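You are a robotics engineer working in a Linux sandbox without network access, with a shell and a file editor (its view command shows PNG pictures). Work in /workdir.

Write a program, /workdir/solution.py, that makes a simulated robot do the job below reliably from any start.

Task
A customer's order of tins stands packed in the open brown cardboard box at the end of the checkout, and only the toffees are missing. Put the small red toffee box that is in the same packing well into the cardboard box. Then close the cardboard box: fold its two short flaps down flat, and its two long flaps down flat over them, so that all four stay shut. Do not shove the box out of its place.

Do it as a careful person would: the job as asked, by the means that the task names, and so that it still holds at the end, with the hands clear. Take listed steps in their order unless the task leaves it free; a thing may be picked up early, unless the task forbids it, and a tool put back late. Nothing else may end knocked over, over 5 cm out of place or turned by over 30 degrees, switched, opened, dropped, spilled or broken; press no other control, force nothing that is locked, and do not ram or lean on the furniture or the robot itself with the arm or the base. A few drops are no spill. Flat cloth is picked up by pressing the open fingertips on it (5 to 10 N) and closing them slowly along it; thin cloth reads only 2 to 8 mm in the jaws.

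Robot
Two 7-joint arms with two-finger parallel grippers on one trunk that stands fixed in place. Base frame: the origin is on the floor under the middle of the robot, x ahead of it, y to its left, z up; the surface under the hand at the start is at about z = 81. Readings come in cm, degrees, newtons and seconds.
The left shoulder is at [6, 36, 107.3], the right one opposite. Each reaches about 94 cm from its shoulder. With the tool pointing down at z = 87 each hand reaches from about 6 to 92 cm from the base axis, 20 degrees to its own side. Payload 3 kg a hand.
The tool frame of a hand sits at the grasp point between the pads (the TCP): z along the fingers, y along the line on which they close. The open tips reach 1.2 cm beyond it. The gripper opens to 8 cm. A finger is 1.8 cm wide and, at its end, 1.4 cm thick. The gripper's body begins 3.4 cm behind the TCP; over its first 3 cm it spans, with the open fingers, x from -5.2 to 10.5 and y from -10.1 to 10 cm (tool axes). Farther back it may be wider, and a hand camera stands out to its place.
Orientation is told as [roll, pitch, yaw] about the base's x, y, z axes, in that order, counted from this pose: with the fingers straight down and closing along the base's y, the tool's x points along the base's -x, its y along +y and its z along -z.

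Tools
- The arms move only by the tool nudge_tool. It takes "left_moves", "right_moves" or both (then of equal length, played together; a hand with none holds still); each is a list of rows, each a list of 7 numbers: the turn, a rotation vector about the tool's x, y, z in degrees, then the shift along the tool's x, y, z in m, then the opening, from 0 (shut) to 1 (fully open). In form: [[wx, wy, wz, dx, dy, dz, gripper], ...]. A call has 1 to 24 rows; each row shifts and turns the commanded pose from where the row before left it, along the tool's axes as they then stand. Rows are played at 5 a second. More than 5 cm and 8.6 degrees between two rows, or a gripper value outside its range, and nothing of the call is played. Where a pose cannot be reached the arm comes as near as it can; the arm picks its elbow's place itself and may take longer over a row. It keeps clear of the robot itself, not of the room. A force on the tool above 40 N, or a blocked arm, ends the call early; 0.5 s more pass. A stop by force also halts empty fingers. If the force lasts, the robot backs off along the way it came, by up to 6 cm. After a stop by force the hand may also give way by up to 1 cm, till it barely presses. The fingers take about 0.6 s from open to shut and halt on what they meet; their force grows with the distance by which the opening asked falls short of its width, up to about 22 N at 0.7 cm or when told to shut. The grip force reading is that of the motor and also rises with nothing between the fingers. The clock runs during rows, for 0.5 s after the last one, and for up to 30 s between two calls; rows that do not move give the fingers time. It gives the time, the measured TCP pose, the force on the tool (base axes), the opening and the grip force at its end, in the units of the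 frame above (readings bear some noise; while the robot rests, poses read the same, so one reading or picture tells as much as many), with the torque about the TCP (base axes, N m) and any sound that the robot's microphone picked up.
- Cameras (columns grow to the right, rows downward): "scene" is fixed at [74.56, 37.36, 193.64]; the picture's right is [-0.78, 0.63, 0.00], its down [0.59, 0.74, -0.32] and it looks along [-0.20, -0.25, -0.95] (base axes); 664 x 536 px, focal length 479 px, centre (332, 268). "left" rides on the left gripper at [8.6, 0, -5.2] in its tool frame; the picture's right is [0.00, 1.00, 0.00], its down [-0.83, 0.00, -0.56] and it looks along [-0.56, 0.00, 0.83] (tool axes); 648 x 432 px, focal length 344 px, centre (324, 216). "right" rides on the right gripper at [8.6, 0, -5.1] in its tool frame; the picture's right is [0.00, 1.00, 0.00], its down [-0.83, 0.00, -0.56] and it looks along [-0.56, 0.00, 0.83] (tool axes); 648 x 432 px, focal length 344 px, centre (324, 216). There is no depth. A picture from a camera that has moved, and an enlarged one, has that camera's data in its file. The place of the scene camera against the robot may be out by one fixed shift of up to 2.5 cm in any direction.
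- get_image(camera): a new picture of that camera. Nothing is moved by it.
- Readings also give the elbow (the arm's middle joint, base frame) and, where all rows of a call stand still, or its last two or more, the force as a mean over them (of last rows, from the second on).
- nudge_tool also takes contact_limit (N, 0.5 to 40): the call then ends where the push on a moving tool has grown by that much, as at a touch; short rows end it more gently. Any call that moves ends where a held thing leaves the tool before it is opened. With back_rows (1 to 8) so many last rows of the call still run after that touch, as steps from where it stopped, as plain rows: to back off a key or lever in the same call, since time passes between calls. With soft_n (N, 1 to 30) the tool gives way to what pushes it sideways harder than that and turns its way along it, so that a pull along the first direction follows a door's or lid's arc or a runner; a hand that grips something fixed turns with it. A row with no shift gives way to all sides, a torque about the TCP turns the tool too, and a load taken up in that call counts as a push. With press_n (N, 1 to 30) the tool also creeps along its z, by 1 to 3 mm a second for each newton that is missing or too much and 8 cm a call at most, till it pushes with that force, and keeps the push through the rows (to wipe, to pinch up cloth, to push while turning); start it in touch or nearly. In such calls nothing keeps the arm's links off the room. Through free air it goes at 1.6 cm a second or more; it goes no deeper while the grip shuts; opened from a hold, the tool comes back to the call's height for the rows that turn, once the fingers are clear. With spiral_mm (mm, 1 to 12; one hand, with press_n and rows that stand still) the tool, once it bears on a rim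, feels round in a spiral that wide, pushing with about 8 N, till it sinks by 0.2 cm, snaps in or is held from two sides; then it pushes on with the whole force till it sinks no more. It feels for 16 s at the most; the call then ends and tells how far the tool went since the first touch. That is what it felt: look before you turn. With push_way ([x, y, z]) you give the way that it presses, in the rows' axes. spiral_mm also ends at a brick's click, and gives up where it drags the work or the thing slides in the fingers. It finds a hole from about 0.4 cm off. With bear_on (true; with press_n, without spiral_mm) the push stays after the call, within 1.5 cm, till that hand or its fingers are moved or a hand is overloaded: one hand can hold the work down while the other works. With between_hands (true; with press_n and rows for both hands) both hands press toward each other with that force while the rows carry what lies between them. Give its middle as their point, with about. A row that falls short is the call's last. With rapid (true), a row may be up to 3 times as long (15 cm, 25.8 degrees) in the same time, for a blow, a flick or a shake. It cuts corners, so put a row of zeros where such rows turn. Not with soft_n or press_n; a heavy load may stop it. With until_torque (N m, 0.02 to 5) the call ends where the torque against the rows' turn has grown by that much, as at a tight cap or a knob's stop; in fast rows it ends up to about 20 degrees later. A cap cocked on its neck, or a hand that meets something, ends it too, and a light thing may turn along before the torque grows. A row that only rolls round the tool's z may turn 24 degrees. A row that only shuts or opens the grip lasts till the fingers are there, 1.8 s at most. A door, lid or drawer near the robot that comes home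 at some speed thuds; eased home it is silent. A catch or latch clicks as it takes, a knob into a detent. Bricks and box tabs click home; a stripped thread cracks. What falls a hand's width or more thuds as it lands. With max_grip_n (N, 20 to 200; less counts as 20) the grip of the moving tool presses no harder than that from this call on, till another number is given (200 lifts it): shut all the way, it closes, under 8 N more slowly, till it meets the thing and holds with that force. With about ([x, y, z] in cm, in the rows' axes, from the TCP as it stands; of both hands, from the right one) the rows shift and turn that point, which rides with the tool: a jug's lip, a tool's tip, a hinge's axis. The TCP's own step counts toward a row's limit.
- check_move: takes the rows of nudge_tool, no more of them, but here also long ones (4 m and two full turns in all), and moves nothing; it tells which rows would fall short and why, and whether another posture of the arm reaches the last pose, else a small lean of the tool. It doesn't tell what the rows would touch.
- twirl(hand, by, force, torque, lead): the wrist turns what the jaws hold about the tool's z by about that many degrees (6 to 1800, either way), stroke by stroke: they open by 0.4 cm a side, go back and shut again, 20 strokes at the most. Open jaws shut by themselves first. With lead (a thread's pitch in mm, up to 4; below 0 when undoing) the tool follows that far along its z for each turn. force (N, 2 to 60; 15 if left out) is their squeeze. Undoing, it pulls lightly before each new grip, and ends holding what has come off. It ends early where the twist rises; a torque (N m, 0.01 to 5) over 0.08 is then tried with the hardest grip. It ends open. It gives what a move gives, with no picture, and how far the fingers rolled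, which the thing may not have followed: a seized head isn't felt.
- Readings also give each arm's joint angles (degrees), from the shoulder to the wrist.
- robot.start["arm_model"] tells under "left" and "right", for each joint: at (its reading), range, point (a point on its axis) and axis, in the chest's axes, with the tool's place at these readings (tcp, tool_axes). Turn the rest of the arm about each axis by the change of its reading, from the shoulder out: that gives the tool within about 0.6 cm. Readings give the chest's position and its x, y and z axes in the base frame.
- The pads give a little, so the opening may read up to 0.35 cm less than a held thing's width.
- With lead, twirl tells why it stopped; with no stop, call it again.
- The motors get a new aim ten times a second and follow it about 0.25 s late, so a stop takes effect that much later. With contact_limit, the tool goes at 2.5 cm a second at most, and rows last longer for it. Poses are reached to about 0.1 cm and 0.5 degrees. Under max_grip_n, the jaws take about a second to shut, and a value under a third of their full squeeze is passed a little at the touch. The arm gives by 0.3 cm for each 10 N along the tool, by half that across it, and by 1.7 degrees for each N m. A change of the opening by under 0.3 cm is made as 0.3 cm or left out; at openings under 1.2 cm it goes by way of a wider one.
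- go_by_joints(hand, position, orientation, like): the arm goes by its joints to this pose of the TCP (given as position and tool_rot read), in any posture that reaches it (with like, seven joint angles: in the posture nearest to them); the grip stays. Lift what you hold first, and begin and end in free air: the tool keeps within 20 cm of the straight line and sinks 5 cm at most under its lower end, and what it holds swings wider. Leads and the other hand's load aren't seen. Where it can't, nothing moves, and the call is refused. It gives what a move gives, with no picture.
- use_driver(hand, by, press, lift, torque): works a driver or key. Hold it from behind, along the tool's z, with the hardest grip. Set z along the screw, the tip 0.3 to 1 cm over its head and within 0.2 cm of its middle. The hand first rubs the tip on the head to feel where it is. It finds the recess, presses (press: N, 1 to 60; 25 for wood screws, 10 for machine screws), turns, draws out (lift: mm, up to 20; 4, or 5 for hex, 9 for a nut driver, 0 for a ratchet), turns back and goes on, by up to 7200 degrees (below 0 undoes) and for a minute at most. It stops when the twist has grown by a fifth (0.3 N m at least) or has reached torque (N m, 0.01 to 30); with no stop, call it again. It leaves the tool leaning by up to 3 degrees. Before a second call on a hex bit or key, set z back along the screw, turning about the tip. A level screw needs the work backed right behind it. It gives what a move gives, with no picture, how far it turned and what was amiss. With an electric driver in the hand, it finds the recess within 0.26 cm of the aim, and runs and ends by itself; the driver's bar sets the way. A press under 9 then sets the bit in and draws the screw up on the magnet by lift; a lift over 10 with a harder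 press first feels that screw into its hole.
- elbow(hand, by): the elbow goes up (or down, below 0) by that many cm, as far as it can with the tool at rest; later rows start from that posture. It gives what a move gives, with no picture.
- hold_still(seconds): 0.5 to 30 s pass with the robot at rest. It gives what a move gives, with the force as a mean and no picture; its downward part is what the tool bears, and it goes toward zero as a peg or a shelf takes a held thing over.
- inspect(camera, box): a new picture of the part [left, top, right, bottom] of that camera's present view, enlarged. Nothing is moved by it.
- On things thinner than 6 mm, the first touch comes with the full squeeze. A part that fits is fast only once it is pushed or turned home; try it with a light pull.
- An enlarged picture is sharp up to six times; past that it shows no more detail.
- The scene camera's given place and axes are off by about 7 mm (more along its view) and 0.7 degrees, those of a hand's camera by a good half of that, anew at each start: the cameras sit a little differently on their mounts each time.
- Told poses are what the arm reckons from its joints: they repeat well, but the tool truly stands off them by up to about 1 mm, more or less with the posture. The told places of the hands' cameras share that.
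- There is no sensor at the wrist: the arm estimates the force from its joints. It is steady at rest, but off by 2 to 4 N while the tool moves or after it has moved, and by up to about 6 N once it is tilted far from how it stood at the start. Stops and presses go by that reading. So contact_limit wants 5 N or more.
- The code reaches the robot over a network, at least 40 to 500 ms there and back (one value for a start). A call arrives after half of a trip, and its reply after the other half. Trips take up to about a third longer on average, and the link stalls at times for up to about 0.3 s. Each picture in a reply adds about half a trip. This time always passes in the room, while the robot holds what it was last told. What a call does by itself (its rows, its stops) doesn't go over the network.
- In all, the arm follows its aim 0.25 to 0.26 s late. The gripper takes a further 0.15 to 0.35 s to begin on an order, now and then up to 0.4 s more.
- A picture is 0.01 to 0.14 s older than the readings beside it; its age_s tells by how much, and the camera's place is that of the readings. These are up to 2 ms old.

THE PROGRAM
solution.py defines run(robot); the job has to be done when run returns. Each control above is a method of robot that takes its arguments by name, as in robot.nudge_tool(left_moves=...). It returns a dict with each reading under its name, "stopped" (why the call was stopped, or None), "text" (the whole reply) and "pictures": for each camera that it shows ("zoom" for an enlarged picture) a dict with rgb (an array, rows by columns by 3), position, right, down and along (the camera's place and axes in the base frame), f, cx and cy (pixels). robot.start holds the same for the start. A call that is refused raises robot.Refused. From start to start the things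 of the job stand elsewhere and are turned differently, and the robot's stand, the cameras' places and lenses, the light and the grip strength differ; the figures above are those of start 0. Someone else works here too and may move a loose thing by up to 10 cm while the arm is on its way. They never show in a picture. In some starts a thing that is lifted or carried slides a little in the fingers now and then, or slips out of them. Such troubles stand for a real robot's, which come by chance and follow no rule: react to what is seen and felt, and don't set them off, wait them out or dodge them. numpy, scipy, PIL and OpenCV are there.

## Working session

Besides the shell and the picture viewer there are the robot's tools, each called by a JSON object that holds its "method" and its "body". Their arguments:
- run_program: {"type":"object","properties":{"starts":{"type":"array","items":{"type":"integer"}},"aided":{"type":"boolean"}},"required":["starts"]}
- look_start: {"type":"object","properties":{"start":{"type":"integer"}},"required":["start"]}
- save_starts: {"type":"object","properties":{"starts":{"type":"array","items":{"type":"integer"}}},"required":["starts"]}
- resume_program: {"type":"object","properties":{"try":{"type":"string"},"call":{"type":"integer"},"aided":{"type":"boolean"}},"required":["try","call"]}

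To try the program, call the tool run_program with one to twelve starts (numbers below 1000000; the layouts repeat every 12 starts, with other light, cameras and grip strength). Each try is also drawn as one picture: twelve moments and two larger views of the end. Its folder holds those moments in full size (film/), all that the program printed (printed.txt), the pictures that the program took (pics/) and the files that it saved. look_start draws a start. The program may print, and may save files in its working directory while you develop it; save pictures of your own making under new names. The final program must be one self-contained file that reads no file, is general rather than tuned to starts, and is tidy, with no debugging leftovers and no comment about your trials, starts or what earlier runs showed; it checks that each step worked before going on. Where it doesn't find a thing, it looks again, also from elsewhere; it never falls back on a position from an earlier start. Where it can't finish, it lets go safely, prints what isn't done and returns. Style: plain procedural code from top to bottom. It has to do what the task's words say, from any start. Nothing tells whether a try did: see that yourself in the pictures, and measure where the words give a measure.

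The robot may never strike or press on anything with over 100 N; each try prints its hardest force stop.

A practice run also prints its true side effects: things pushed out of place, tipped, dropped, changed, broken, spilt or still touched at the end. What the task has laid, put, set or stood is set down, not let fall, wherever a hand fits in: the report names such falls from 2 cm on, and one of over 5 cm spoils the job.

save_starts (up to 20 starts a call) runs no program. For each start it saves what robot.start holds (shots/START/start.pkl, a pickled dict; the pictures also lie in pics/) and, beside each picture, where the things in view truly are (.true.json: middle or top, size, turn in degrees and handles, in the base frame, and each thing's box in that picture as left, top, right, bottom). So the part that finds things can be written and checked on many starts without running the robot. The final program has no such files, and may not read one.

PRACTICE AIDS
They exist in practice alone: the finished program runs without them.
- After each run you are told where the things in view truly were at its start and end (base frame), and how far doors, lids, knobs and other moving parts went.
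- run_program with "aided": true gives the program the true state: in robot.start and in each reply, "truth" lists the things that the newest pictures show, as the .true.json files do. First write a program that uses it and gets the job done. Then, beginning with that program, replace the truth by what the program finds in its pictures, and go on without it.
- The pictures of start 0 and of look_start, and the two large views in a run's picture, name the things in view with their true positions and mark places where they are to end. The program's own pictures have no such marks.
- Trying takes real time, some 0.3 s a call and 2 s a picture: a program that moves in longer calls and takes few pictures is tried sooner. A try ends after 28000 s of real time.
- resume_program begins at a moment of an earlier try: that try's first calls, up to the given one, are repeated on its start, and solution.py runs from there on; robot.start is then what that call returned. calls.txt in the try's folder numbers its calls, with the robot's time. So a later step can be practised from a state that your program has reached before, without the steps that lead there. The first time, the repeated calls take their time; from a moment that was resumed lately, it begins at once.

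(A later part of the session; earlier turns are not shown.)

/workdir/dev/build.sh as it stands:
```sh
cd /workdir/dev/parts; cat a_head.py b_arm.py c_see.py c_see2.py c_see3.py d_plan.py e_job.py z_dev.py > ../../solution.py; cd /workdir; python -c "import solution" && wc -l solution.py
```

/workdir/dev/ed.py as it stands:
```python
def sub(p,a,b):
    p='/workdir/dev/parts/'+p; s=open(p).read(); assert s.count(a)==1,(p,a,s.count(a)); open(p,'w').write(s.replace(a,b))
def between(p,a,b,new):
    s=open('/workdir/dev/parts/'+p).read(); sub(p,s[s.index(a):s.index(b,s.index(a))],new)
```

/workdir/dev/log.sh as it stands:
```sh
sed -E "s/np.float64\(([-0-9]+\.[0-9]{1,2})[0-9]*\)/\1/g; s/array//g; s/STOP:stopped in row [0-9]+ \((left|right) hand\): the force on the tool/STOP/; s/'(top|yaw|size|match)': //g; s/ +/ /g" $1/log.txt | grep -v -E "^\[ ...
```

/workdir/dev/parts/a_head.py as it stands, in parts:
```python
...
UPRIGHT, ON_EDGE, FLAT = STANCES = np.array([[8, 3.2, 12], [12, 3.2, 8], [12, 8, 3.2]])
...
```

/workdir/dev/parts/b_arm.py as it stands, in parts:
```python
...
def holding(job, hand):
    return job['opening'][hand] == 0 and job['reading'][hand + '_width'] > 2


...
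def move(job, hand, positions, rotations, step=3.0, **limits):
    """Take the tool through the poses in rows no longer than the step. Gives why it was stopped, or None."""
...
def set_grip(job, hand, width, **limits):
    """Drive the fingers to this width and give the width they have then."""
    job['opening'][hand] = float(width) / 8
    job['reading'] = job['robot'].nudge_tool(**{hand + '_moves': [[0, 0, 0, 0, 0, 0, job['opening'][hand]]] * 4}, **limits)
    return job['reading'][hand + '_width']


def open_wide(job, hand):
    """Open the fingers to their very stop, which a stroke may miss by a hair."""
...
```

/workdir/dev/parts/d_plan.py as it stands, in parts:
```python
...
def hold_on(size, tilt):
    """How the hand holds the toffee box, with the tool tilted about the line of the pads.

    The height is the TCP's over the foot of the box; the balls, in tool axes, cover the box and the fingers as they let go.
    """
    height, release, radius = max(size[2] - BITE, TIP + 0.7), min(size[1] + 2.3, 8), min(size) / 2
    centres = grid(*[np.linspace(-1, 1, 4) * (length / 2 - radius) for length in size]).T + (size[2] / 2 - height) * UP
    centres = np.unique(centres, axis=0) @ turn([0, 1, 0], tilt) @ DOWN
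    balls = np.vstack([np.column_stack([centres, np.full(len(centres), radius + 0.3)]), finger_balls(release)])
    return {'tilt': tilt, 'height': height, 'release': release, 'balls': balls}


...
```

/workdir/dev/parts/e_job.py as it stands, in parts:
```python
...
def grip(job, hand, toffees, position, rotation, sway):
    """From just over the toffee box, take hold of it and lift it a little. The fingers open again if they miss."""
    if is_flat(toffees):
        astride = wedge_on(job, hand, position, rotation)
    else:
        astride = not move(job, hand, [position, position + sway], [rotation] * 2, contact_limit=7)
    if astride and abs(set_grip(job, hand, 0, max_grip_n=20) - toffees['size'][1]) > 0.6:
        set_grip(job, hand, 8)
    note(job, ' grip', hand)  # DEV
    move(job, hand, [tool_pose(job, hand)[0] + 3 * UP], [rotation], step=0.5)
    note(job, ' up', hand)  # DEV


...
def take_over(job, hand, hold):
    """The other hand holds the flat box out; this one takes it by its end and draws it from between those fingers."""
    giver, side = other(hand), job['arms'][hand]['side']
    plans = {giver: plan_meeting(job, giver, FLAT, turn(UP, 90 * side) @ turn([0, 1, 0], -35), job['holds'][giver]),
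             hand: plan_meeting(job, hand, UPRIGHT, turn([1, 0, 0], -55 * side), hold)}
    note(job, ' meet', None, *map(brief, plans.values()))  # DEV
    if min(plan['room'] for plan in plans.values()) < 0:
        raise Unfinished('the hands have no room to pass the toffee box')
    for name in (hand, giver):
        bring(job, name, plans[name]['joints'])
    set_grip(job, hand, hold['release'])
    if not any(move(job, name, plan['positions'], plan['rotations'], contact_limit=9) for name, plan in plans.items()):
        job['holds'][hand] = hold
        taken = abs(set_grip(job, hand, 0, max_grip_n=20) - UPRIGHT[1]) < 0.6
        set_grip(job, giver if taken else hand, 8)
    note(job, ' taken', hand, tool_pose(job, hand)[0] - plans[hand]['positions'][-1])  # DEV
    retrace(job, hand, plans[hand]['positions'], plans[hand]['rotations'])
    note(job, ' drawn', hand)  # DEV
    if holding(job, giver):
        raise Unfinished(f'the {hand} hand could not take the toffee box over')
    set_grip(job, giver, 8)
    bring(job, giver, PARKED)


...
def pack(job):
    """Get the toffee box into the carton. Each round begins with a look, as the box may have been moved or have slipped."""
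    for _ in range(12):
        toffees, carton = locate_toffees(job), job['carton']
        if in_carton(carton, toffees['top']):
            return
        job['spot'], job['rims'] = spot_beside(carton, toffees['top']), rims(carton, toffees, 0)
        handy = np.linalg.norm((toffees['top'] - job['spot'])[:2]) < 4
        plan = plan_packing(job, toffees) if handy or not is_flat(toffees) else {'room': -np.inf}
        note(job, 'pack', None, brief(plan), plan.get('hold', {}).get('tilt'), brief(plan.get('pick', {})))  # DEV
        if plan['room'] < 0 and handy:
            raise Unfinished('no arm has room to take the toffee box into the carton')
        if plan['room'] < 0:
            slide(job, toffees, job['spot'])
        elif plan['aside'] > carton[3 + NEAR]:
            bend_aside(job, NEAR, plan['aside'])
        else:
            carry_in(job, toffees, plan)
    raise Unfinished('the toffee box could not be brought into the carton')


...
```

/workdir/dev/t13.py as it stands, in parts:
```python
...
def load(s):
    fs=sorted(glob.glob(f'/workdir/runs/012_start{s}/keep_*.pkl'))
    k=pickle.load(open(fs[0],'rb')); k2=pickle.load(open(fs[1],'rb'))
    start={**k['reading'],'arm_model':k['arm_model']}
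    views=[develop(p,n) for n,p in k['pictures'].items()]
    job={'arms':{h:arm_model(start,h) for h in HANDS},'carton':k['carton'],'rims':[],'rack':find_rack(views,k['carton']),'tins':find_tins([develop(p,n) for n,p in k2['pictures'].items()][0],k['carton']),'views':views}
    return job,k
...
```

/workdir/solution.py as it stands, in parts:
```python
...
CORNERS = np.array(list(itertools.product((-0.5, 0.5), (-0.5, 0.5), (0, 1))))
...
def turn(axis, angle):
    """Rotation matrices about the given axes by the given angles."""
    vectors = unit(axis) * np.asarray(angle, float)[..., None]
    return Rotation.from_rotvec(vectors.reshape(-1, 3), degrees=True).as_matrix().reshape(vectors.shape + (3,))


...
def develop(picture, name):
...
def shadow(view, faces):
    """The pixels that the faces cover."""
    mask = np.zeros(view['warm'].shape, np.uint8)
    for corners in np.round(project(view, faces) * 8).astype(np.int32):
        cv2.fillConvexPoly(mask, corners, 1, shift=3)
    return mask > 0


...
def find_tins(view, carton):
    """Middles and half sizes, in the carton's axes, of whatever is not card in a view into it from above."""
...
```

```bash
cd /workdir; cp -r dev/parts dev/parts_v3; PYTHONPATH=dev python - <<'E'
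from ed import *
sub('b_arm.py',"""    return job['opening'][hand] == 0 and job['reading'][hand + '_width'] > 2
""","""    return job['opening'][hand] == 0 and abs(job['reading'][hand + '_width'] - job['holds'][hand]['width']) < 0.6
""")
sub('d_plan.py',"return {'tilt': tilt, 'height': height, 'release': release, 'balls': balls}","return {'tilt': tilt, 'height': height, 'width': size[1], 'release': release, 'balls': balls}")
sub('e_job.py',"""    if astride and abs(set_grip(job, hand, 0, max_grip_n=20) - toffees['size'][1]) > 0.6:
        set_grip(job, hand, 8)
""","""    if astride:
        take_hold(job, hand)
""")
sub('e_job.py',"""    if not any(move(job, name, plan['positions'], plan['rotations'], contact_limit=9) for name, plan in plans.items()):
        job['holds'][hand] = hold
        taken = abs(set_grip(job, hand, 0, max_grip_n=20) - UPRIGHT[1]) < 0.6
        set_grip(job, giver if taken else hand, 8)
""","""    job['holds'][hand] = hold
    if holding(job, giver) and not any(move(job, name, plan['positions'], plan['rotations'], contact_limit=9) for name, plan in plans.items()):
        if take_hold(job, hand):
            set_grip(job, giver, 8)
""")
sub('b_arm.py','''    """Drive the fingers to this width and give the width they have then."""
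''','')
sub('b_arm.py',"""    return job['reading'][hand + '_width']


def open_wide""","""

def take_hold(job, hand):
    \"\"\"Shut the fingers gently and tell whether they have the toffee box. If not, they open again.\"\"\"
    set_grip(job, hand, 0, max_grip_n=20)
    if not holding(job, hand):
        set_grip(job, hand, 8)
    return holding(job, hand)


def open_wide""")
sub('e_job.py',"for _ in range(12):\n        toffees, carton","for _ in range(30):\n        toffees, carton")
sub('e_job.py',"take hold of it and lift it a little. The fingers open again if they miss.","take hold of it and lift it a little.")
E
bash dev/build.sh; cat > dev/t23.py <<'E'
import pickle,glob,sys,numpy as np
sys.path.insert(0,'/workdir')
import solution as S
np.set_printoptions(precision=0,suppress=True,linewidth=220)
for f in sorted(glob.glob('runs/0[123][29]_*/keep_02_peer.pkl')):
    k=pickle.load(open(f,'rb')); (n,p),=k['pictures'].items()
    out=[]
    for g in (1,1.3,0.6):
        v=S.develop({**p,'rgb':np.clip(p['rgb']*g,0,255).astype(np.uint8)},n)
        t=S.find_tins(v,k['estimate'])
        out.append((len(t),int(sum(4*h[0]*h[1] for m,h in t))))
    v=S.develop(p,n); c=k['estimate']; axes=S.turn(S.UP,c[2])
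    inside=S.CORNERS[[0,2,6,4]]*[37,27,0]+(S.COUNTER+22)*S.UP
    w=S.shadow(v,[np.r_[c[:2],0]+inside@axes.T])
    print(f[5:16],out,'red inside',int(((v['red']>0.22)&w).sum()),round(float(v['red'][w].max()),2), int(np.median(p['rgb'][w][:,0])))
E
python dev/t23.py
```

```text
1183 solution.py
012_start48 [(4, 228), (4, 229), (4, 227)] red inside 6 0.24 84
012_start49 [(4, 235), (4, 236), (4, 233)] red inside 65 0.38 84
012_start50 [(4, 218), (4, 220), (4, 217)] red inside 50 0.42 65
012_start51 [(4, 223), (4, 224), (4, 222)] red inside 227 0.33 97
012_start52 [(4, 244), (4, 244), (4, 242)] red inside 1 0.23 81
012_start53 [(4, 240), (4, 242), (4, 239)] red inside 67 0.36 85
012_start54 [(4, 234), (4, 235), (4, 233)] red inside 1 0.22 97
012_start55 [(4, 239), (4, 240), (4, 229)] red inside 35 0.33 71
012_start56 [(4, 230), (4, 230), (4, 230)] red inside 33 0.53 84
012_start57 [(4, 235), (4, 235), (4, 234)] red inside 52 0.33 111
012_start58 [(4, 219), (4, 220), (4, 218)] red inside 176 0.33 82
012_start59 [(4, 238), (4, 239), (4, 238)] red inside 129 0.36 77
019_start45 [(4, 241), (4, 242), (4, 239)] red inside 309 0.62 68
029_start48 [(4, 234), (4, 236), (4, 232)] red inside 5 0.23 84
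029_start49 [(4, 232), (4, 233), (4, 231)] red inside 33 0.29 83
029_start50 [(4, 218), (4, 220), (4, 218)] red inside 32 0.35 65
029_start51 [(4, 226), (4, 226), (4, 226)] red inside 233 0.36 97
029_start52 [(4, 245), (4, 246), (4, 244)] red inside 1 0.22 82
029_start53 [(4, 235), (4, 235), (4, 235)] red inside 19 0.29 86
029_start54 [(4, 234), (4, 235), (4, 233)] red inside 5 0.23 96
029_start55 [(4, 231), (4, 231), (4, 230)] red inside 37 0.33 71
029_start56 [(4, 229), (4, 229), (4, 229)] red inside 43 0.58 81
029_start57 [(4, 233), (4, 233), (4, 232)] red inside 91 0.32 107
029_start58 [(4, 222), (4, 222), (4, 221)] red inside 162 0.34 83
029_start59 [(4, 239), (4, 240), (4, 236)] red inside 22 0.3 77
032_start50 [(4, 223), (4, 224), (4, 222)] red inside 69 0.39 65
032_start54 [(4, 234), (4, 234), (4, 233)] red inside 2 0.22 95
032_start55 [(4, 228), (4, 229), (4, 226)] red inside 51 0.41 71
032_start56 [(4, 231), (4, 231), (4, 229)] red inside 21 0.43 79
032_start60 [(4, 229), (4, 230), (4, 228)] red inside 0 0.2 99
032_start61 [(4, 241), (4, 241), (4, 239)] red inside 54 0.44 81
032_start63 [(4, 227), (4, 227), (4, 226)] red inside 37 0.25 156
032_start65 [(4, 234), (4, 234), (4, 233)] red inside 7 0.28 110
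032_start66 [(4, 227), (4, 228), (4, 226)] red inside 1 0.23 80
032_start67 [(4, 239), (4, 251), (4, 237)] red inside 14 0.25 84
032_start68 [(4, 229), (4, 229), (4, 228)] red inside 1 0.26 97
032_start69 [(4, 232), (4, 233), (4, 232)] red inside 367 0.65 89
```

{"method": "run_program", "body": {"starts": [100,101,102,103,104,105,106,107,108,109,110,111]}}

```text
start 100: the program ran to its end; ended at 226 s after 72 calls; force stops 0; side effects: none; picture: runs/034_start100/film.png
truly, at the start (base frame, cm): toffee box middle [61.4, -20.3, 87.0], turned -179.0 degrees; cardboard box middle [70.9, 18.1, 92.3], turned -4.0 degrees; sixth cardboard box right flap middle [90.1, 16.6, 110.6], turned to 5.0 degrees (shut -90.0, open 60.0); sixth cardboard box left flap middle [51.4, 19.5, 110.5], turned to 7.0 degrees (shut -90.0, open 60.0); sixth cardboard box front flap middle [69.8, 3.7, 111.0], turned to 6.0 degrees (shut -90.0, open 60.0); sixth cardboard box back flap middle [71.9, 32.2, 111.0], turned to 4.0 degrees (shut -90.0, open 60.0)
truly, at the end (base frame, cm): toffee box middle [74.1, 17.5, 87.6], turned 146.0 degrees; cardboard box middle [70.9, 18.1, 92.3], turned -4.0 degrees; sixth cardboard box right flap middle [82.7, 17.2, 103.7], turned to -90.0 degrees (shut -90.0, open 60.0); sixth cardboard box left flap middle [59.1, 18.9, 103.7], turned to -90.0 degrees (shut -90.0, open 60.0); sixth cardboard box front flap middle [70.4, 11.2, 104.2], turned to -90.0 degrees (shut -90.0, open 60.0); sixth cardboard box back flap middle [71.4, 24.9, 104.2], turned to -90.0 degrees (shut -90.0, open 60.0)
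truly, parts that move: sixth cardboard box right flap turns from -90 (shut) to 60 (open) degrees: 5 at the start, -90 to 5 on the way, -90 at the end; sixth cardboard box left flap turns from -90 (shut) to 60 (open) degrees: 7 at the start, -90 to 36.2 on the way, -90 at the end; sixth cardboard box front flap turns from -90 (shut) to 60 (open) degrees: 6 at the start, -90 to 6.1 on the way, -90 at the end; sixth cardboard box back flap turns from -90 (shut) to 60 (open) degrees: 4 at the start, -90 to 4.1 on the way, -90 at the end
The toffee box is packed and the carton is shut.

start 101: the program ran to its end; ended at 494 s after 156 calls; force stops 1, the hardest at 40 N; side effects: none; picture: runs/034_start101/film.png
truly, at the start (base frame, cm): toffee box middle [48.0, -13.0, 87.0], turned -112.0 degrees; cardboard box middle [70.4, 6.6, 92.3], turned -7.0 degrees; sixth cardboard box right flap middle [89.5, 4.3, 110.6], turned to 5.0 degrees (shut -90.0, open 60.0); sixth cardboard box left flap middle [51.0, 8.9, 110.5], turned to 7.0 degrees (shut -90.0, open 60.0); sixth cardboard box front flap middle [68.7, -7.7, 111.0], turned to 6.0 degrees (shut -90.0, open 60.0); sixth cardboard box back flap middle [72.0, 20.7, 111.0], turned to 4.0 degrees (shut -90.0, open 60.0)
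truly, at the end (base frame, cm): toffee box middle [70.4, 6.3, 87.6], turned 144.0 degrees; cardboard box middle [70.4, 6.6, 92.3], turned -7.0 degrees; sixth cardboard box right flap middle [82.2, 5.2, 103.7], turned to -90.0 degrees (shut -90.0, open 60.0); sixth cardboard box left flap middle [58.6, 8.0, 103.7], turned to -90.0 degrees (shut -90.0, open 60.0); sixth cardboard box front flap middle [69.6, -0.3, 104.2], turned to -90.0 degrees (shut -90.0, open 60.0); sixth cardboard box back flap middle [71.2, 13.4, 104.2], turned to -90.0 degrees (shut -90.0, open 60.0)
truly, parts that move: sixth cardboard box right flap turns from -90 (shut) to 60 (open) degrees: 5 at the start, -90 to 5 on the way, -90 at the end; sixth cardboard box left flap turns from -90 (shut) to 60 (open) degrees: 7 at the start, -90 to 36.3 on the way, -90 at the end; sixth cardboard box front flap turns from -90 (shut) to 60 (open) degrees: 6 at the start, -90 to 6.1 on the way, -90 at the end; sixth cardboard box back flap turns from -90 (shut) to 60 (open) degrees: 4 at the start, -90 to 4.1 on the way, -90 at the end
The toffee box is packed and the carton is shut.

start 102: the program ran to its end; ended at 230 s after 70 calls; force stops 0; side effects: none; picture: runs/034_start102/film.png
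truly, at the start (base frame, cm): toffee box middle [55.6, -32.9, 87.0], turned 102.0 degrees; cardboard box middle [64.0, 1.6, 92.3], turned -1.0 degrees; sixth cardboard box right flap middle [83.3, 1.2, 110.6], turned to 5.0 degrees (shut -90.0, open 60.0); sixth cardboard box left flap middle [44.5, 2.1, 110.5], turned to 7.0 degrees (shut -90.0, open 60.0); sixth cardboard box front flap middle [63.6, -12.8, 111.0], turned to 6.0 degrees (shut -90.0, open 60.0); sixth cardboard box back flap middle [64.3, 15.8, 111.0], turned to 4.0 degrees (shut -90.0, open 60.0); folded carrier middle [51.2, -53.3, 108.9], turned -2.0 degrees; folded carrier middle [51.1, -55.2, 108.9], turned -1.0 degrees
truly, at the end (base frame, cm): toffee box middle [67.7, 1.1, 87.6], turned -2.0 degrees; cardboard box middle [64.0, 1.6, 92.3], turned -1.0 degrees; sixth cardboard box right flap middle [75.8, 1.4, 103.7], turned to -90.0 degrees (shut -90.0, open 60.0); sixth cardboard box left flap middle [52.1, 1.9, 103.7], turned to -90.0 degrees (shut -90.0, open 60.0); sixth cardboard box front flap middle [63.8, -5.3, 104.2], turned to -90.0 degrees (shut -90.0, open 60.0); sixth cardboard box back flap middle [64.2, 8.5, 104.2], turned to -90.0 degrees (shut -90.0, open 60.0)
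truly, parts that move: sixth cardboard box right flap turns from -90 (shut) to 60 (open) degrees: 5 at the start, -90 to 5 on the way, -90 at the end; sixth cardboard box left flap turns from -90 (shut) to 60 (open) degrees: 7 at the start, -90 to 34.5 on the way, -90 at the end; sixth cardboard box front flap turns from -90 (shut) to 60 (open) degrees: 6 at the start, -90 to 6.1 on the way, -90 at the end; sixth cardboard box back flap turns from -90 (shut) to 60 (open) degrees: 4 at the start, -90 to 4.1 on the way, -90 at the end
The toffee box is packed and the carton is shut.

start 103: the program ran to its end; ended at 215 s after 70 calls; force stops 0; side effects: none; picture: runs/034_start103/film.png
truly, at the start (base frame, cm): toffee box middle [43.3, -30.4, 87.0], turned 120.0 degrees; cardboard box middle [64.3, -4.4, 92.3], turned -4.0 degrees; sixth cardboard box right flap middle [83.6, -5.7, 110.6], turned to 5.0 degrees (shut -90.0, open 60.0); sixth cardboard box left flap middle [44.8, -3.0, 110.5], turned to 7.0 degrees (shut -90.0, open 60.0); sixth cardboard box front flap middle [63.3, -18.7, 111.0], turned to 6.0 degrees (shut -90.0, open 60.0); sixth cardboard box back flap middle [65.3, 9.8, 111.0], turned to 4.0 degrees (shut -90.0, open 60.0)
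truly, at the end (base frame, cm): toffee box middle [64.8, -1.4, 87.6], turned 56.0 degrees; cardboard box middle [64.3, -4.4, 92.3], turned -4.0 degrees; sixth cardboard box right flap middle [76.1, -5.2, 103.7], turned to -90.0 degrees (shut -90.0, open 60.0); sixth cardboard box left flap middle [52.5, -3.5, 103.7], turned to -90.0 degrees (shut -90.0, open 60.0); sixth cardboard box front flap middle [63.8, -11.3, 104.2], turned to -90.0 degrees (shut -90.0, open 60.0); sixth cardboard box back flap middle [64.8, 2.5, 104.2], turned to -90.0 degrees (shut -90.0, open 60.0)
truly, parts that move: sixth cardboard box right flap turns from -90 (shut) to 60 (open) degrees: 5 at the start, -90 to 5 on the way, -90 at the end; sixth cardboard box left flap turns from -90 (shut) to 60 (open) degrees: 7 at the start, -90 to 35.6 on the way, -90 at the end; sixth cardboard box front flap turns from -90 (shut) to 60 (open) degrees: 6 at the start, -90 to 6.1 on the way, -90 at the end; sixth cardboard box back flap turns from -90 (shut) to 60 (open) degrees: 4 at the start, -90 to 4.1 on the way, -90 at the end
The toffee box is packed and the carton is shut.

start 104: the program ran to its end; ended at 233 s after 70 calls; force stops 0; side effects: none; picture: runs/034_start104/film.png
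truly, at the start (base frame, cm): toffee box middle [42.5, -30.1, 87.0], turned 41.0 degrees; cardboard box middle [63.7, -10.2, 92.3], turned -7.0 degrees; sixth cardboard box right flap middle [82.8, -12.5, 110.6], turned to 5.0 degrees (shut -90.0, open 60.0); sixth cardboard box left flap middle [44.3, -7.9, 110.5], turned to 7.0 degrees (shut -90.0, open 60.0); sixth cardboard box front flap middle [62.0, -24.5, 111.0], turned to 6.0 degrees (shut -90.0, open 60.0); sixth cardboard box back flap middle [65.4, 3.9, 111.0], turned to 4.0 degrees (shut -90.0, open 60.0); folded carrier middle [46.3, -59.1, 108.9], turned -7.0 degrees; folded carrier middle [46.0, -60.9, 108.9], turned -7.0 degrees
truly, at the end (base frame, cm): cardboard box middle [63.7, -10.2, 92.3], turned -7.0 degrees; sixth cardboard box right flap middle [75.5, -11.6, 103.7], turned to -90.0 degrees (shut -90.0, open 60.0); sixth cardboard box left flap middle [51.9, -8.8, 103.7], turned to -90.0 degrees (shut -90.0, open 60.0); sixth cardboard box front flap middle [62.9, -17.0, 104.2], turned to -90.0 degrees (shut -90.0, open 60.0); sixth cardboard box back flap middle [64.5, -3.3, 104.2], turned to -90.0 degrees (shut -90.0, open 60.0)
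truly, parts that move: sixth cardboard box right flap turns from -90 (shut) to 60 (open) degrees: 5 at the start, -90 to 5 on the way, -90 at the end; sixth cardboard box left flap turns from -90 (shut) to 60 (open) degrees: 7 at the start, -90 to 35.3 on the way, -90 at the end; sixth cardboard box front flap turns from -90 (shut) to 60 (open) degrees: 6 at the start, -90 to 6.1 on the way, -90 at the end; sixth cardboard box back flap turns from -90 (shut) to 60 (open) degrees: 4 at the start, -90 to 4.1 on the way, -90 at the end
The toffee box is packed and the carton is shut.

start 105: the program ran to its end; ended at 252 s after 83 calls; force stops 0; side effects: none; picture: runs/034_start105/film.png
truly, at the start (base frame, cm): toffee box middle [65.7, -21.2, 87.0], turned 109.0 degrees; cardboard box middle [72.7, 1.0, 92.3], turned -4.0 degrees; sixth cardboard box right flap middle [92.0, -0.3, 110.6], turned to 5.0 degrees (shut -90.0, open 60.0); sixth cardboard box left flap middle [53.2, 2.3, 110.5], turned to 7.0 degrees (shut -90.0, open 60.0); sixth cardboard box front flap middle [71.7, -13.4, 111.0], turned to 6.0 degrees (shut -90.0, open 60.0); sixth cardboard box back flap middle [73.7, 15.1, 111.0], turned to 4.0 degrees (shut -90.0, open 60.0)
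truly, at the end (base frame, cm): toffee box middle [72.6, 0.8, 87.6], turned 26.0 degrees; cardboard box middle [72.7, 1.0, 92.3], turned -4.0 degrees; sixth cardboard box right flap middle [84.5, 0.2, 103.7], turned to -90.0 degrees (shut -90.0, open 60.0); sixth cardboard box left flap middle [60.9, 1.8, 103.7], turned to -90.0 degrees (shut -90.0, open 60.0); sixth cardboard box front flap middle [72.3, -5.9, 104.2], turned to -90.0 degrees (shut -90.0, open 60.0); sixth cardboard box back flap middle [73.2, 7.9, 104.2], turned to -90.0 degrees (shut -90.0, open 60.0)
truly, parts that move: sixth cardboard box right flap turns from -90 (shut) to 60 (open) degrees: 5 at the start, -90 to 5 on the way, -90 at the end; sixth cardboard box left flap turns from -90 (shut) to 60 (open) degrees: 7 at the start, -90 to 53.3 on the way, -90 at the end; sixth cardboard box front flap turns from -90 (shut) to 60 (open) degrees: 6 at the start, -90 to 36.9 on the way, -90 at the end; sixth cardboard box back flap turns from -90 (shut) to 60 (open) degrees: 4 at the start, -90 to 4.1 on the way, -90 at the end; lane eight printer lid turns from 0 (shut) to 105 (open) degrees: -0 at the start, -0 to -0 on the way, -0 at the end
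The toffee box is packed and the carton is shut.

start 106: the program ran to its end; ended at 229 s after 76 calls; force stops 0; side effects: none; picture: runs/034_start106/film.png
truly, at the start (base frame, cm): toffee box middle [50.6, -16.0, 87.0], turned 128.0 degrees; cardboard box middle [68.6, 16.6, 92.3], turned -3.0 degrees; sixth cardboard box right flap middle [87.9, 15.7, 110.6], turned to 5.0 degrees (shut -90.0, open 60.0); sixth cardboard box left flap middle [49.1, 17.6, 110.5], turned to 7.0 degrees (shut -90.0, open 60.0); sixth cardboard box front flap middle [67.9, 2.2, 111.0], turned to 6.0 degrees (shut -90.0, open 60.0); sixth cardboard box back flap middle [69.3, 30.8, 111.0], turned to 4.0 degrees (shut -90.0, open 60.0)
truly, at the end (base frame, cm): cardboard box middle [68.6, 16.6, 92.3], turned -3.0 degrees; sixth cardboard box right flap middle [80.4, 16.0, 103.7], turned to -90.0 degrees (shut -90.0, open 60.0); sixth cardboard box left flap middle [56.8, 17.2, 103.7], turned to -90.0 degrees (shut -90.0, open 60.0); sixth cardboard box front flap middle [68.3, 9.7, 104.2], turned to -90.0 degrees (shut -90.0, open 60.0); sixth cardboard box back flap middle [68.9, 23.5, 104.2], turned to -90.0 degrees (shut -90.0, open 60.0)
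truly, parts that move: sixth cardboard box right flap turns from -90 (shut) to 60 (open) degrees: 5 at the start, -90 to 5 on the way, -90 at the end; sixth cardboard box left flap turns from -90 (shut) to 60 (open) degrees: 7 at the start, -90 to 36.5 on the way, -90 at the end; sixth cardboard box front flap turns from -90 (shut) to 60 (open) degrees: 6 at the start, -90 to 6.1 on the way, -90 at the end; sixth cardboard box back flap turns from -90 (shut) to 60 (open) degrees: 4 at the start, -90 to 4.1 on the way, -90 at the end
The toffee box is packed and the carton is shut.

start 107: the program ran to its end; ended at 199 s after 62 calls; force stops 0; side effects: none; picture: runs/034_start107/film.png
truly, at the start (base frame, cm): toffee box middle [53.6, -6.8, 87.0], turned 109.0 degrees; cardboard box middle [67.5, 23.0, 92.3], turned 4.0 degrees; sixth cardboard box right flap middle [86.7, 24.3, 110.6], turned to 5.0 degrees (shut -90.0, open 60.0); sixth cardboard box left flap middle [48.0, 21.6, 110.5], turned to 7.0 degrees (shut -90.0, open 60.0); sixth cardboard box front flap middle [68.4, 8.6, 111.0], turned to 6.0 degrees (shut -90.0, open 60.0); sixth cardboard box back flap middle [66.5, 37.1, 111.0], turned to 4.0 degrees (shut -90.0, open 60.0)
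truly, at the end (base frame, cm): toffee box middle [70.0, 23.1, 87.6], turned -176.0 degrees; cardboard box middle [67.5, 23.0, 92.3], turned 4.0 degrees; sixth cardboard box right flap middle [79.3, 23.8, 103.7], turned to -90.0 degrees (shut -90.0, open 60.0); sixth cardboard box left flap middle [55.6, 22.2, 103.7], turned to -90.0 degrees (shut -90.0, open 60.0); sixth cardboard box front flap middle [67.9, 16.1, 104.2], turned to -90.0 degrees (shut -90.0, open 60.0); sixth cardboard box back flap middle [67.0, 29.9, 104.2], turned to -90.0 degrees (shut -90.0, open 60.0)
truly, parts that move: sixth cardboard box right flap turns from -90 (shut) to 60 (open) degrees: 5 at the start, -90 to 5 on the way, -90 at the end; sixth cardboard box left flap turns from -90 (shut) to 60 (open) degrees: 7 at the start, -90 to 7 on the way, -90 at the end; sixth cardboard box front flap turns from -90 (shut) to 60 (open) degrees: 6 at the start, -90 to 6.1 on the way, -90 at the end; sixth cardboard box back flap turns from -90 (shut) to 60 (open) degrees: 4 at the start, -90 to 4.1 on the way, -90 at the end
The toffee box is packed and the carton is shut.

start 108: the program ran to its end; ended at 202 s after 65 calls; force stops 0; side effects: none; picture: runs/034_start108/film.png
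truly, at the start (base frame, cm): toffee box middle [62.0, 2.0, 87.0], turned 153.0 degrees; cardboard box middle [66.1, 27.3, 92.3], turned 2.0 degrees; sixth cardboard box right flap middle [85.4, 28.0, 110.6], turned to 5.0 degrees (shut -90.0, open 60.0); sixth cardboard box left flap middle [46.6, 26.6, 110.5], turned to 7.0 degrees (shut -90.0, open 60.0); sixth cardboard box front flap middle [66.7, 12.9, 111.0], turned to 6.0 degrees (shut -90.0, open 60.0); sixth cardboard box back flap middle [65.6, 41.5, 111.0], turned to 4.0 degrees (shut -90.0, open 60.0)
truly, at the end (base frame, cm): cardboard box middle [66.1, 27.3, 92.3], turned 2.0 degrees; sixth cardboard box right flap middle [78.0, 27.8, 103.7], turned to -90.0 degrees (shut -90.0, open 60.0); sixth cardboard box left flap middle [54.3, 26.9, 103.7], turned to -90.0 degrees (shut -90.0, open 60.0); sixth cardboard box front flap middle [66.4, 20.4, 104.2], turned to -90.0 degrees (shut -90.0, open 60.0); sixth cardboard box back flap middle [65.9, 34.2, 104.2], turned to -90.0 degrees (shut -90.0, open 60.0)
truly, parts that move: sixth cardboard box right flap turns from -90 (shut) to 60 (open) degrees: 5 at the start, -90 to 5 on the way, -90 at the end; sixth cardboard box left flap turns from -90 (shut) to 60 (open) degrees: 7 at the start, -90 to 7 on the way, -90 at the end; sixth cardboard box front flap turns from -90 (shut) to 60 (open) degrees: 6 at the start, -90 to 6.1 on the way, -90 at the end; sixth cardboard box back flap turns from -90 (shut) to 60 (open) degrees: 4 at the start, -90 to 4.1 on the way, -90 at the end
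The toffee box is packed and the carton is shut.

start 109: the program ran to its end; ended at 221 s after 71 calls; force stops 0; side effects: none; picture: runs/034_start109/film.png
truly, at the start (base frame, cm): toffee box middle [59.4, -15.5, 87.0], turned 165.0 degrees; cardboard box middle [67.4, 9.1, 92.3], turned -5.0 degrees; sixth cardboard box right flap middle [86.6, 7.4, 110.6], turned to 5.0 degrees (shut -90.0, open 60.0); sixth cardboard box left flap middle [47.9, 10.9, 110.5], turned to 7.0 degrees (shut -90.0, open 60.0); sixth cardboard box front flap middle [66.1, -5.2, 111.0], turned to 6.0 degrees (shut -90.0, open 60.0); sixth cardboard box back flap middle [68.7, 23.2, 111.0], turned to 4.0 degrees (shut -90.0, open 60.0)
truly, at the end (base frame, cm): cardboard box middle [67.4, 9.1, 92.3], turned -5.0 degrees; sixth cardboard box right flap middle [79.2, 8.1, 103.7], turned to -90.0 degrees (shut -90.0, open 60.0); sixth cardboard box left flap middle [55.6, 10.2, 103.7], turned to -90.0 degrees (shut -90.0, open 60.0); sixth cardboard box front flap middle [66.8, 2.3, 104.2], turned to -90.0 degrees (shut -90.0, open 60.0); sixth cardboard box back flap middle [68.0, 16.0, 104.2], turned to -90.0 degrees (shut -90.0, open 60.0)
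truly, parts that move: sixth cardboard box right flap turns from -90 (shut) to 60 (open) degrees: 5 at the start, -90 to 5 on the way, -90 at the end; sixth cardboard box left flap turns from -90 (shut) to 60 (open) degrees: 7 at the start, -90 to 36.3 on the way, -90 at the end; sixth cardboard box front flap turns from -90 (shut) to 60 (open) degrees: 6 at the start, -90 to 6.1 on the way, -90 at the end; sixth cardboard box back flap turns from -90 (shut) to 60 (open) degrees: 4 at the start, -90 to 4.1 on the way, -90 at the end
The toffee box is packed and the carton is shut.

start 110: the program ran to its end; ended at 224 s after 70 calls; force stops 0; side effects: none; picture: runs/034_start110/film.png
truly, at the start (base frame, cm): toffee box middle [60.1, -19.3, 87.0], turned -44.0 degrees; cardboard box middle [65.7, 14.3, 92.3], turned -5.0 degrees; sixth cardboard box right flap middle [84.9, 12.6, 110.6], turned to 5.0 degrees (shut -90.0, open 60.0); sixth cardboard box left flap middle [46.2, 16.1, 110.5], turned to 7.0 degrees (shut -90.0, open 60.0); sixth cardboard box front flap middle [64.4, 0.0, 111.0], turned to 6.0 degrees (shut -90.0, open 60.0); sixth cardboard box back flap middle [67.0, 28.5, 111.0], turned to 4.0 degrees (shut -90.0, open 60.0)
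truly, at the end (base frame, cm): toffee box middle [66.0, 14.3, 87.6], turned -155.0 degrees; cardboard box middle [65.7, 14.3, 92.3], turned -5.0 degrees; sixth cardboard box right flap middle [77.5, 13.3, 103.7], turned to -90.0 degrees (shut -90.0, open 60.0); sixth cardboard box left flap middle [53.9, 15.4, 103.7], turned to -90.0 degrees (shut -90.0, open 60.0); sixth cardboard box front flap middle [65.0, 7.5, 104.2], turned to -90.0 degrees (shut -90.0, open 60.0); sixth cardboard box back flap middle [66.3, 21.2, 104.2], turned to -90.0 degrees (shut -90.0, open 60.0)
truly, parts that move: sixth cardboard box right flap turns from -90 (shut) to 60 (open) degrees: 5 at the start, -90 to 5 on the way, -90 at the end; sixth cardboard box left flap turns from -90 (shut) to 60 (open) degrees: 7 at the start, -90 to 7 on the way, -90 at the end; sixth cardboard box front flap turns from -90 (shut) to 60 (open) degrees: 6 at the start, -90 to 6.1 on the way, -90 at the end; sixth cardboard box back flap turns from -90 (shut) to 60 (open) degrees: 4 at the start, -90 to 4.1 on the way, -90 at the end
The toffee box is packed and the carton is shut.

start 111: the program ran to its end; ended at 206 s after 68 calls; force stops 0; side effects: none; picture: runs/034_start111/film.png
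truly, at the start (base frame, cm): toffee box middle [54.3, -14.0, 87.0], turned -101.0 degrees; cardboard box middle [67.6, 16.7, 92.3], turned 5.0 degrees; sixth cardboard box right flap middle [86.8, 18.4, 110.6], turned to 5.0 degrees (shut -90.0, open 60.0); sixth cardboard box left flap middle [48.1, 15.0, 110.5], turned to 7.0 degrees (shut -90.0, open 60.0); sixth cardboard box front flap middle [68.8, 2.4, 111.0], turned to 6.0 degrees (shut -90.0, open 60.0); sixth cardboard box back flap middle [66.4, 30.8, 111.0], turned to 4.0 degrees (shut -90.0, open 60.0)
truly, at the end (base frame, cm): cardboard box middle [67.6, 16.7, 92.3], turned 5.0 degrees; sixth cardboard box right flap middle [79.4, 17.7, 103.7], turned to -90.0 degrees (shut -90.0, open 60.0); sixth cardboard box left flap middle [55.8, 15.7, 103.7], turned to -90.0 degrees (shut -90.0, open 60.0); sixth cardboard box front flap middle [68.2, 9.8, 104.2], turned to -90.0 degrees (shut -90.0, open 60.0); sixth cardboard box back flap middle [67.0, 23.6, 104.2], turned to -90.0 degrees (shut -90.0, open 60.0)
truly, parts that move: sixth cardboard box right flap turns from -90 (shut) to 60 (open) degrees: 5 at the start, -90 to 5 on the way, -90 at the end; sixth cardboard box left flap turns from -90 (shut) to 60 (open) degrees: 7 at the start, -90 to 7 on the way, -90 at the end; sixth cardboard box front flap turns from -90 (shut) to 60 (open) degrees: 6 at the start, -90 to 6.1 on the way, -90 at the end; sixth cardboard box back flap turns from -90 (shut) to 60 (open) degrees: 4 at the start, -90 to 4.1 on the way, -90 at the end
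The toffee box is packed and the carton is shut.
```

```bash
cd /workdir; cp solution.py dev/good_v3.py; bash dev/log.sh runs/034_start101 | head -70; for s in 104 106 108 109 111; do echo $s; bash dev/log.sh runs/034_start$s | grep -E "toffees| set [lr]|left the"; done; grep -l "left the tool" runs/034*/log.txt
python - <<'E'
import pickle,glob,cv2,numpy as np
T=[]
for s in (104,106,108,109,111,101):
    fs=sorted(glob.glob(f'runs/034_start{s}/keep_*.pkl')); i=max(j for j,f in enumerate(fs) if 'near' in f)
    k=pickle.load(open(fs[i+1],'rb')); im=k['pictures']['scene']['rgb'][:,:,::-1].copy()
    im=cv2.resize(im,(600,480)); cv2.putText(im,str(s),(10,30),0,1,(0,0,255),2); T.append(im)
cv2.imwrite('dev/a.png',np.vstack([np.hstack(T[:3]),np.hstack(T[3:])]))
E
```

```text
[12] toffees {([ 48.1, -13.4, 93. ]), 248.07, ([ 8. , 3.2, 12. ]), 0.85}
[12] pack hand=left aside=36.0 room=2.9 score=2.5 -18 hand=left score=2.7 room=3.9 cant=0.0
[12] swing 0 36.0 hand=right score=2.5 room=3.0
[30] arc r [ 40.9 9.6 114.7] F[0.9 0.8 0.2] w8.0 [-0. 0. -0.1]
[35] toffees {([ 48.1, -13.4, 93. ]), 69.18, ([ 8. , 3.2, 12. ]), 0.87}
[35] pack hand=left aside=36.8 room=2.9 score=2.6 -18 hand=left score=2.7 room=3.8 cant=0.0
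[56] near l [ 48.1 -15.1 103. ] F[-0.8 -1.3 -1.5] w8.0 {([ 48.1, -13.2, 93. ]), 66.85, ([ 8. , 3.2, 12. ]), 0.84}
[68] grip l [ 48.2 -13.1 91.1] F[-1.4 -0.8 -0.4] w3.15
[70] up l [ 48.1 -13.2 94. ] F[-1.4 -1. -3.9] w3.15
[74] stop l [ 47.9 -16.9 115.9] F[-1.2 -2.1 -0.6] w1.98 STOP:stopped in row 15 (left hand): the held thing left the tool; heard=thud
[76] lifted l [ 47.7 -17. 133. ] F[-0.7 -1. -1.8] w0.0
[86] first look {([ 43.4, -29.2, 89. ]), 250.00, ([12. , 3.2, 8. ]), 0.64}
[92] toffees {([ 44.2, -26.8, 89. ]), 67.84, ([12. , 3.2, 8. ]), 0.67}
[92] pack room=-inf None 
[92] slide [ 60.1 -23.6 81. ] 0 hand=right score=1.8 room=2.1
[120] touch r [ 44.2 -26.8 90.2] F[-1.2 0.7 -0.7] w0.0 STOP change
[121] stop r [ 45. -26.9 90.2] F[-0.7 0.6 0. ] w1.0 STOP passed 
[121] slid r [ 45. -26.9 90.2] F[-0.7 0.6 0. ] w1.0 STOP passed 
[134] first look {([ 43.4, -29. , 89. ]), 68.70, ([12. , 3.2, 8. ]), 0.65}
[140] toffees {([ 43.9, -27.7, 89. ]), 69.06, ([12. , 3.2, 8. ]), 0.67}
[140] pack room=-inf None 
[140] slide [ 60.1 -23.6 81. ] 0 hand=right score=1.7 room=2.0
[168] touch r [ 43.9 -27.5 90.2] F[-1.2 -1.4 0.5] w0.0 STOP change
[176] slid r [ 60.1 -23.5 83.5] F[-0.2 0.6 1.4] w0.0
[188] first look {([ 50.1, -28. , 84.2]), 71.13, ([12. , 8. , 3.2]), 0.75}
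[195] toffees {([ 50.1, -27.4, 84.2]), 70.68, ([12. , 8. , 3.2]), 0.78}
[195] pack room=-inf None 
[195] slide [ 60.1 -23.6 81. ] 0 hand=right score=2.2 room=3.3
[224] touch r [ 50.3 -25. 85.7] F[ 0.1 -0.8 -1. ] w4.0 STOP change
[230] slid r [ 60.4 -21.3 85.7] F[-2. -3.4 8. ] w4.0
[242] first look {([ 60.2, -24. , 84.2]), 70.97, ([12. , 8. , 3.2]), 0.89}
[249] toffees {([ 60. , -23.7, 84.2]), 69.92, ([12. , 8. , 3.2]), 0.87}
[249] pack hand=left aside=36.7 room=3.0 score=2.6 0 hand=right score=3.2 room=5.7 cant=0.0
[267] near r [ 59.9 -23.6 97.3] F[-0.7 -0.3 1.6] w8.0 {([ 59.7, -23.9, 84.2]), 70.49, ([12. , 8. , 3.2]), 0.94}
[282] wedge r [ 60.9 -24. 83. ] F[-2.9 0.5 7. ] w8.0
[285] grip r [ 61. -24. 82.7] F[-2.7 0.4 2. ] w7.85
[287] up r [ 61. -24. 85.8] F[-2.8 0.6 0.6] w7.85
[294] lifted r [ 60.3 -23.5 133. ] F[-1.6 1.9 -1.2] w7.85
[294] meet score=2.6 room=10.2 score=2.7 room=14.1
[298] posture l [ 56.4 16.1 144.2] F[-0.8 2.5 -1.6] w7.97 [ 4.1 -4.7 -1.3 83.9 55. 93.9 10.4] [-99.9 -34.7 64.3 81.9 94.8 123.6 3.9]
[300] posture r [ 56.5 -4. 145.1] F[-4.4 0.1 1.1] w7.85 [ -2.1 -1.8 18.5 82.7 57.9 80.6 -73.8] [ 11.6 -1.6 5.2 82.5 57.3 80.3 -73.4]
[319] taken l [ 56.5 6.5 137.2] F[1.1 3.9 0. ] w3.15 [ 0.1 0.1 -0.1]
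[321] drawn l [ 56.4 16.1 144.3] F[-0.7 3.5 -3.2] w3.15
[325] set down score=3.3 room=3.0
[325] refused l [ 56.4 16.1 144.2] F[ 0.4 3. -2.6] w3.15 2 [-99.1 -34.4 64. 82.1 94. 123. 3.5] [ 24.8 28. 0. 45.5 -0. 89.6 -11.5]
[351] stop l [70.4 6.2 91.7] F[ 0.9 0.5 -2.3] w3.15 STOP changed
[351] set l [70.4 6.2 91.7] F[ 0.9 0.5 -2.3] w3.15 STOP changed [-0. 0.1 0.1]
[363] toffees {([70.6, 5.9, 93.6]), 142.90, ([ 8. , 3.2, 12. ]), 0.92}
[363] swing 0 -90.0 hand=right score=1.8 room=2.2
[389] arc r [ 67.8 6.5 105.1] F[ 0.1 -0.3 1.4] w8.0 STOP change [-0. 0.1 -0. ]
[395] swing 1 -90.0 hand=left score=0.2 room=1.2
[395] refused l [ 32. 37.6 148.7] F[-0.4 -0.7 -1.5] w8.0 2 [ -3.6 -39.9 -4.5 93.9 9.5 111.1 -41.1] [ 21. 39.6 0.4 45.2 -0.3 49.1 -75.2]
[424] stop l [ 73.2 5.8 105.1] F[-1.7 -1. 0.8] w8.0 STOP changed heard=thud
[424] arc l [ 73.2 5.8 105.1] F[-1.7 -1. 0.8] w8.0 STOP changed heard=thud [ 0. -0.1 -0.1]
[430] swing 2 -90.0 hand=right score=1.6 room=1.8
[452] stop r [ 70.7 8.5 105.8] F[ 0.3 -0.5 1.7] w8.0 STOP change heard=thud
[452] arc r [ 70.7 8.5 105.8] F[ 0.3 -0.5 1.7] w8.0 STOP change heard=thud [ 0. 0. -0.]
[458] swing 3 -90.0 hand=left score=2.4 room=2.8
[481] stop l [ 70.3 3.9 105.6] F[-0.6 -0.5 0.3] w8.0 STOP changed heard=thud
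[481] arc l [ 70.3 3.9 105.6] F[-0.6 -0.5 0.3] w8.0 STOP changed heard=thud [ 0. 0. -0.1]
104
[12] toffees {([ 42.7, -29.6, 93. ]), 42.03, ([ 8. , 3.2, 12. ]), 0.87}
[34] toffees {([ 42.7, -29.7, 93. ]), 222.63, ([ 8. , 3.2, 12. ]), 0.87}
[93] set r [61.5 -6.4 91.6] F[0.5 0.7 0.6] w3.14 STOP change [0. 0. 0.]
[105] toffees {([61.7, -6.1, 93.6]), 115.28, ([ 8. , 3.2, 12. ]), 0.87}
106
[11] toffees {([ 50.3, -15.6, 93. ]), 124.55, ([ 8. , 3.2, 12. ]), 0.80}
[36] toffees {([ 50.2, -15.5, 93. ]), 124.47, ([ 8. , 3.2, 12. ]), 0.81}
[93] set l [71.5 16.8 91.6] F[-1.7 1. 0.3] w3.14 STOP changed [-0. -0. 0.]
[104] toffees {([71.4, 16.9, 93.6]), 147.06, ([ 8. , 3.2, 12. ]), 0.89}
108
[11] toffees {([62.4, 1.6, 93. ]), 155.45, ([ 8. , 3.2, 12. ]), 0.89}
[71] set l [66.6 26.8 91.4] F[-1.4 0.2 -0.6] w3.15 STOP changed [ 0. -0. -0.2]
[83] toffees {([66.2, 25.8, 93.6]), 30.78, ([ 8. , 3.2, 12. ]), 0.83}
109
[12] toffees {([ 59.9, -15.6, 93. ]), 163.65, ([ 8. , 3.2, 12. ]), 0.83}
[35] toffees {([ 59.4, -15.8, 93. ]), -14.21, ([ 8. , 3.2, 12. ]), 0.85}
[97] set l [67.3 6. 91.5] F[ 1.5 2.3 -2.2] w3.13 STOP changed [-0.1 -0.1 -0.1]
[107] toffees {([67.4, 4.9, 93.6]), 86.02, ([ 8. , 3.2, 12. ]), 0.89}
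111
[13] toffees {([ 54.2, -13.9, 93. ]), 77.57, ([ 8. , 3.2, 12. ]), 0.85}
[75] set l [67.5 16.6 91.5] F[1.2 1.8 0.1] w3.15 STOP changed [ 0. 0.1 -0. ]
[87] toffees {([67.3, 16.1, 93.6]), 32.89, ([ 8. , 3.2, 12. ]), 0.86}
runs/034_start101/log.txt
```

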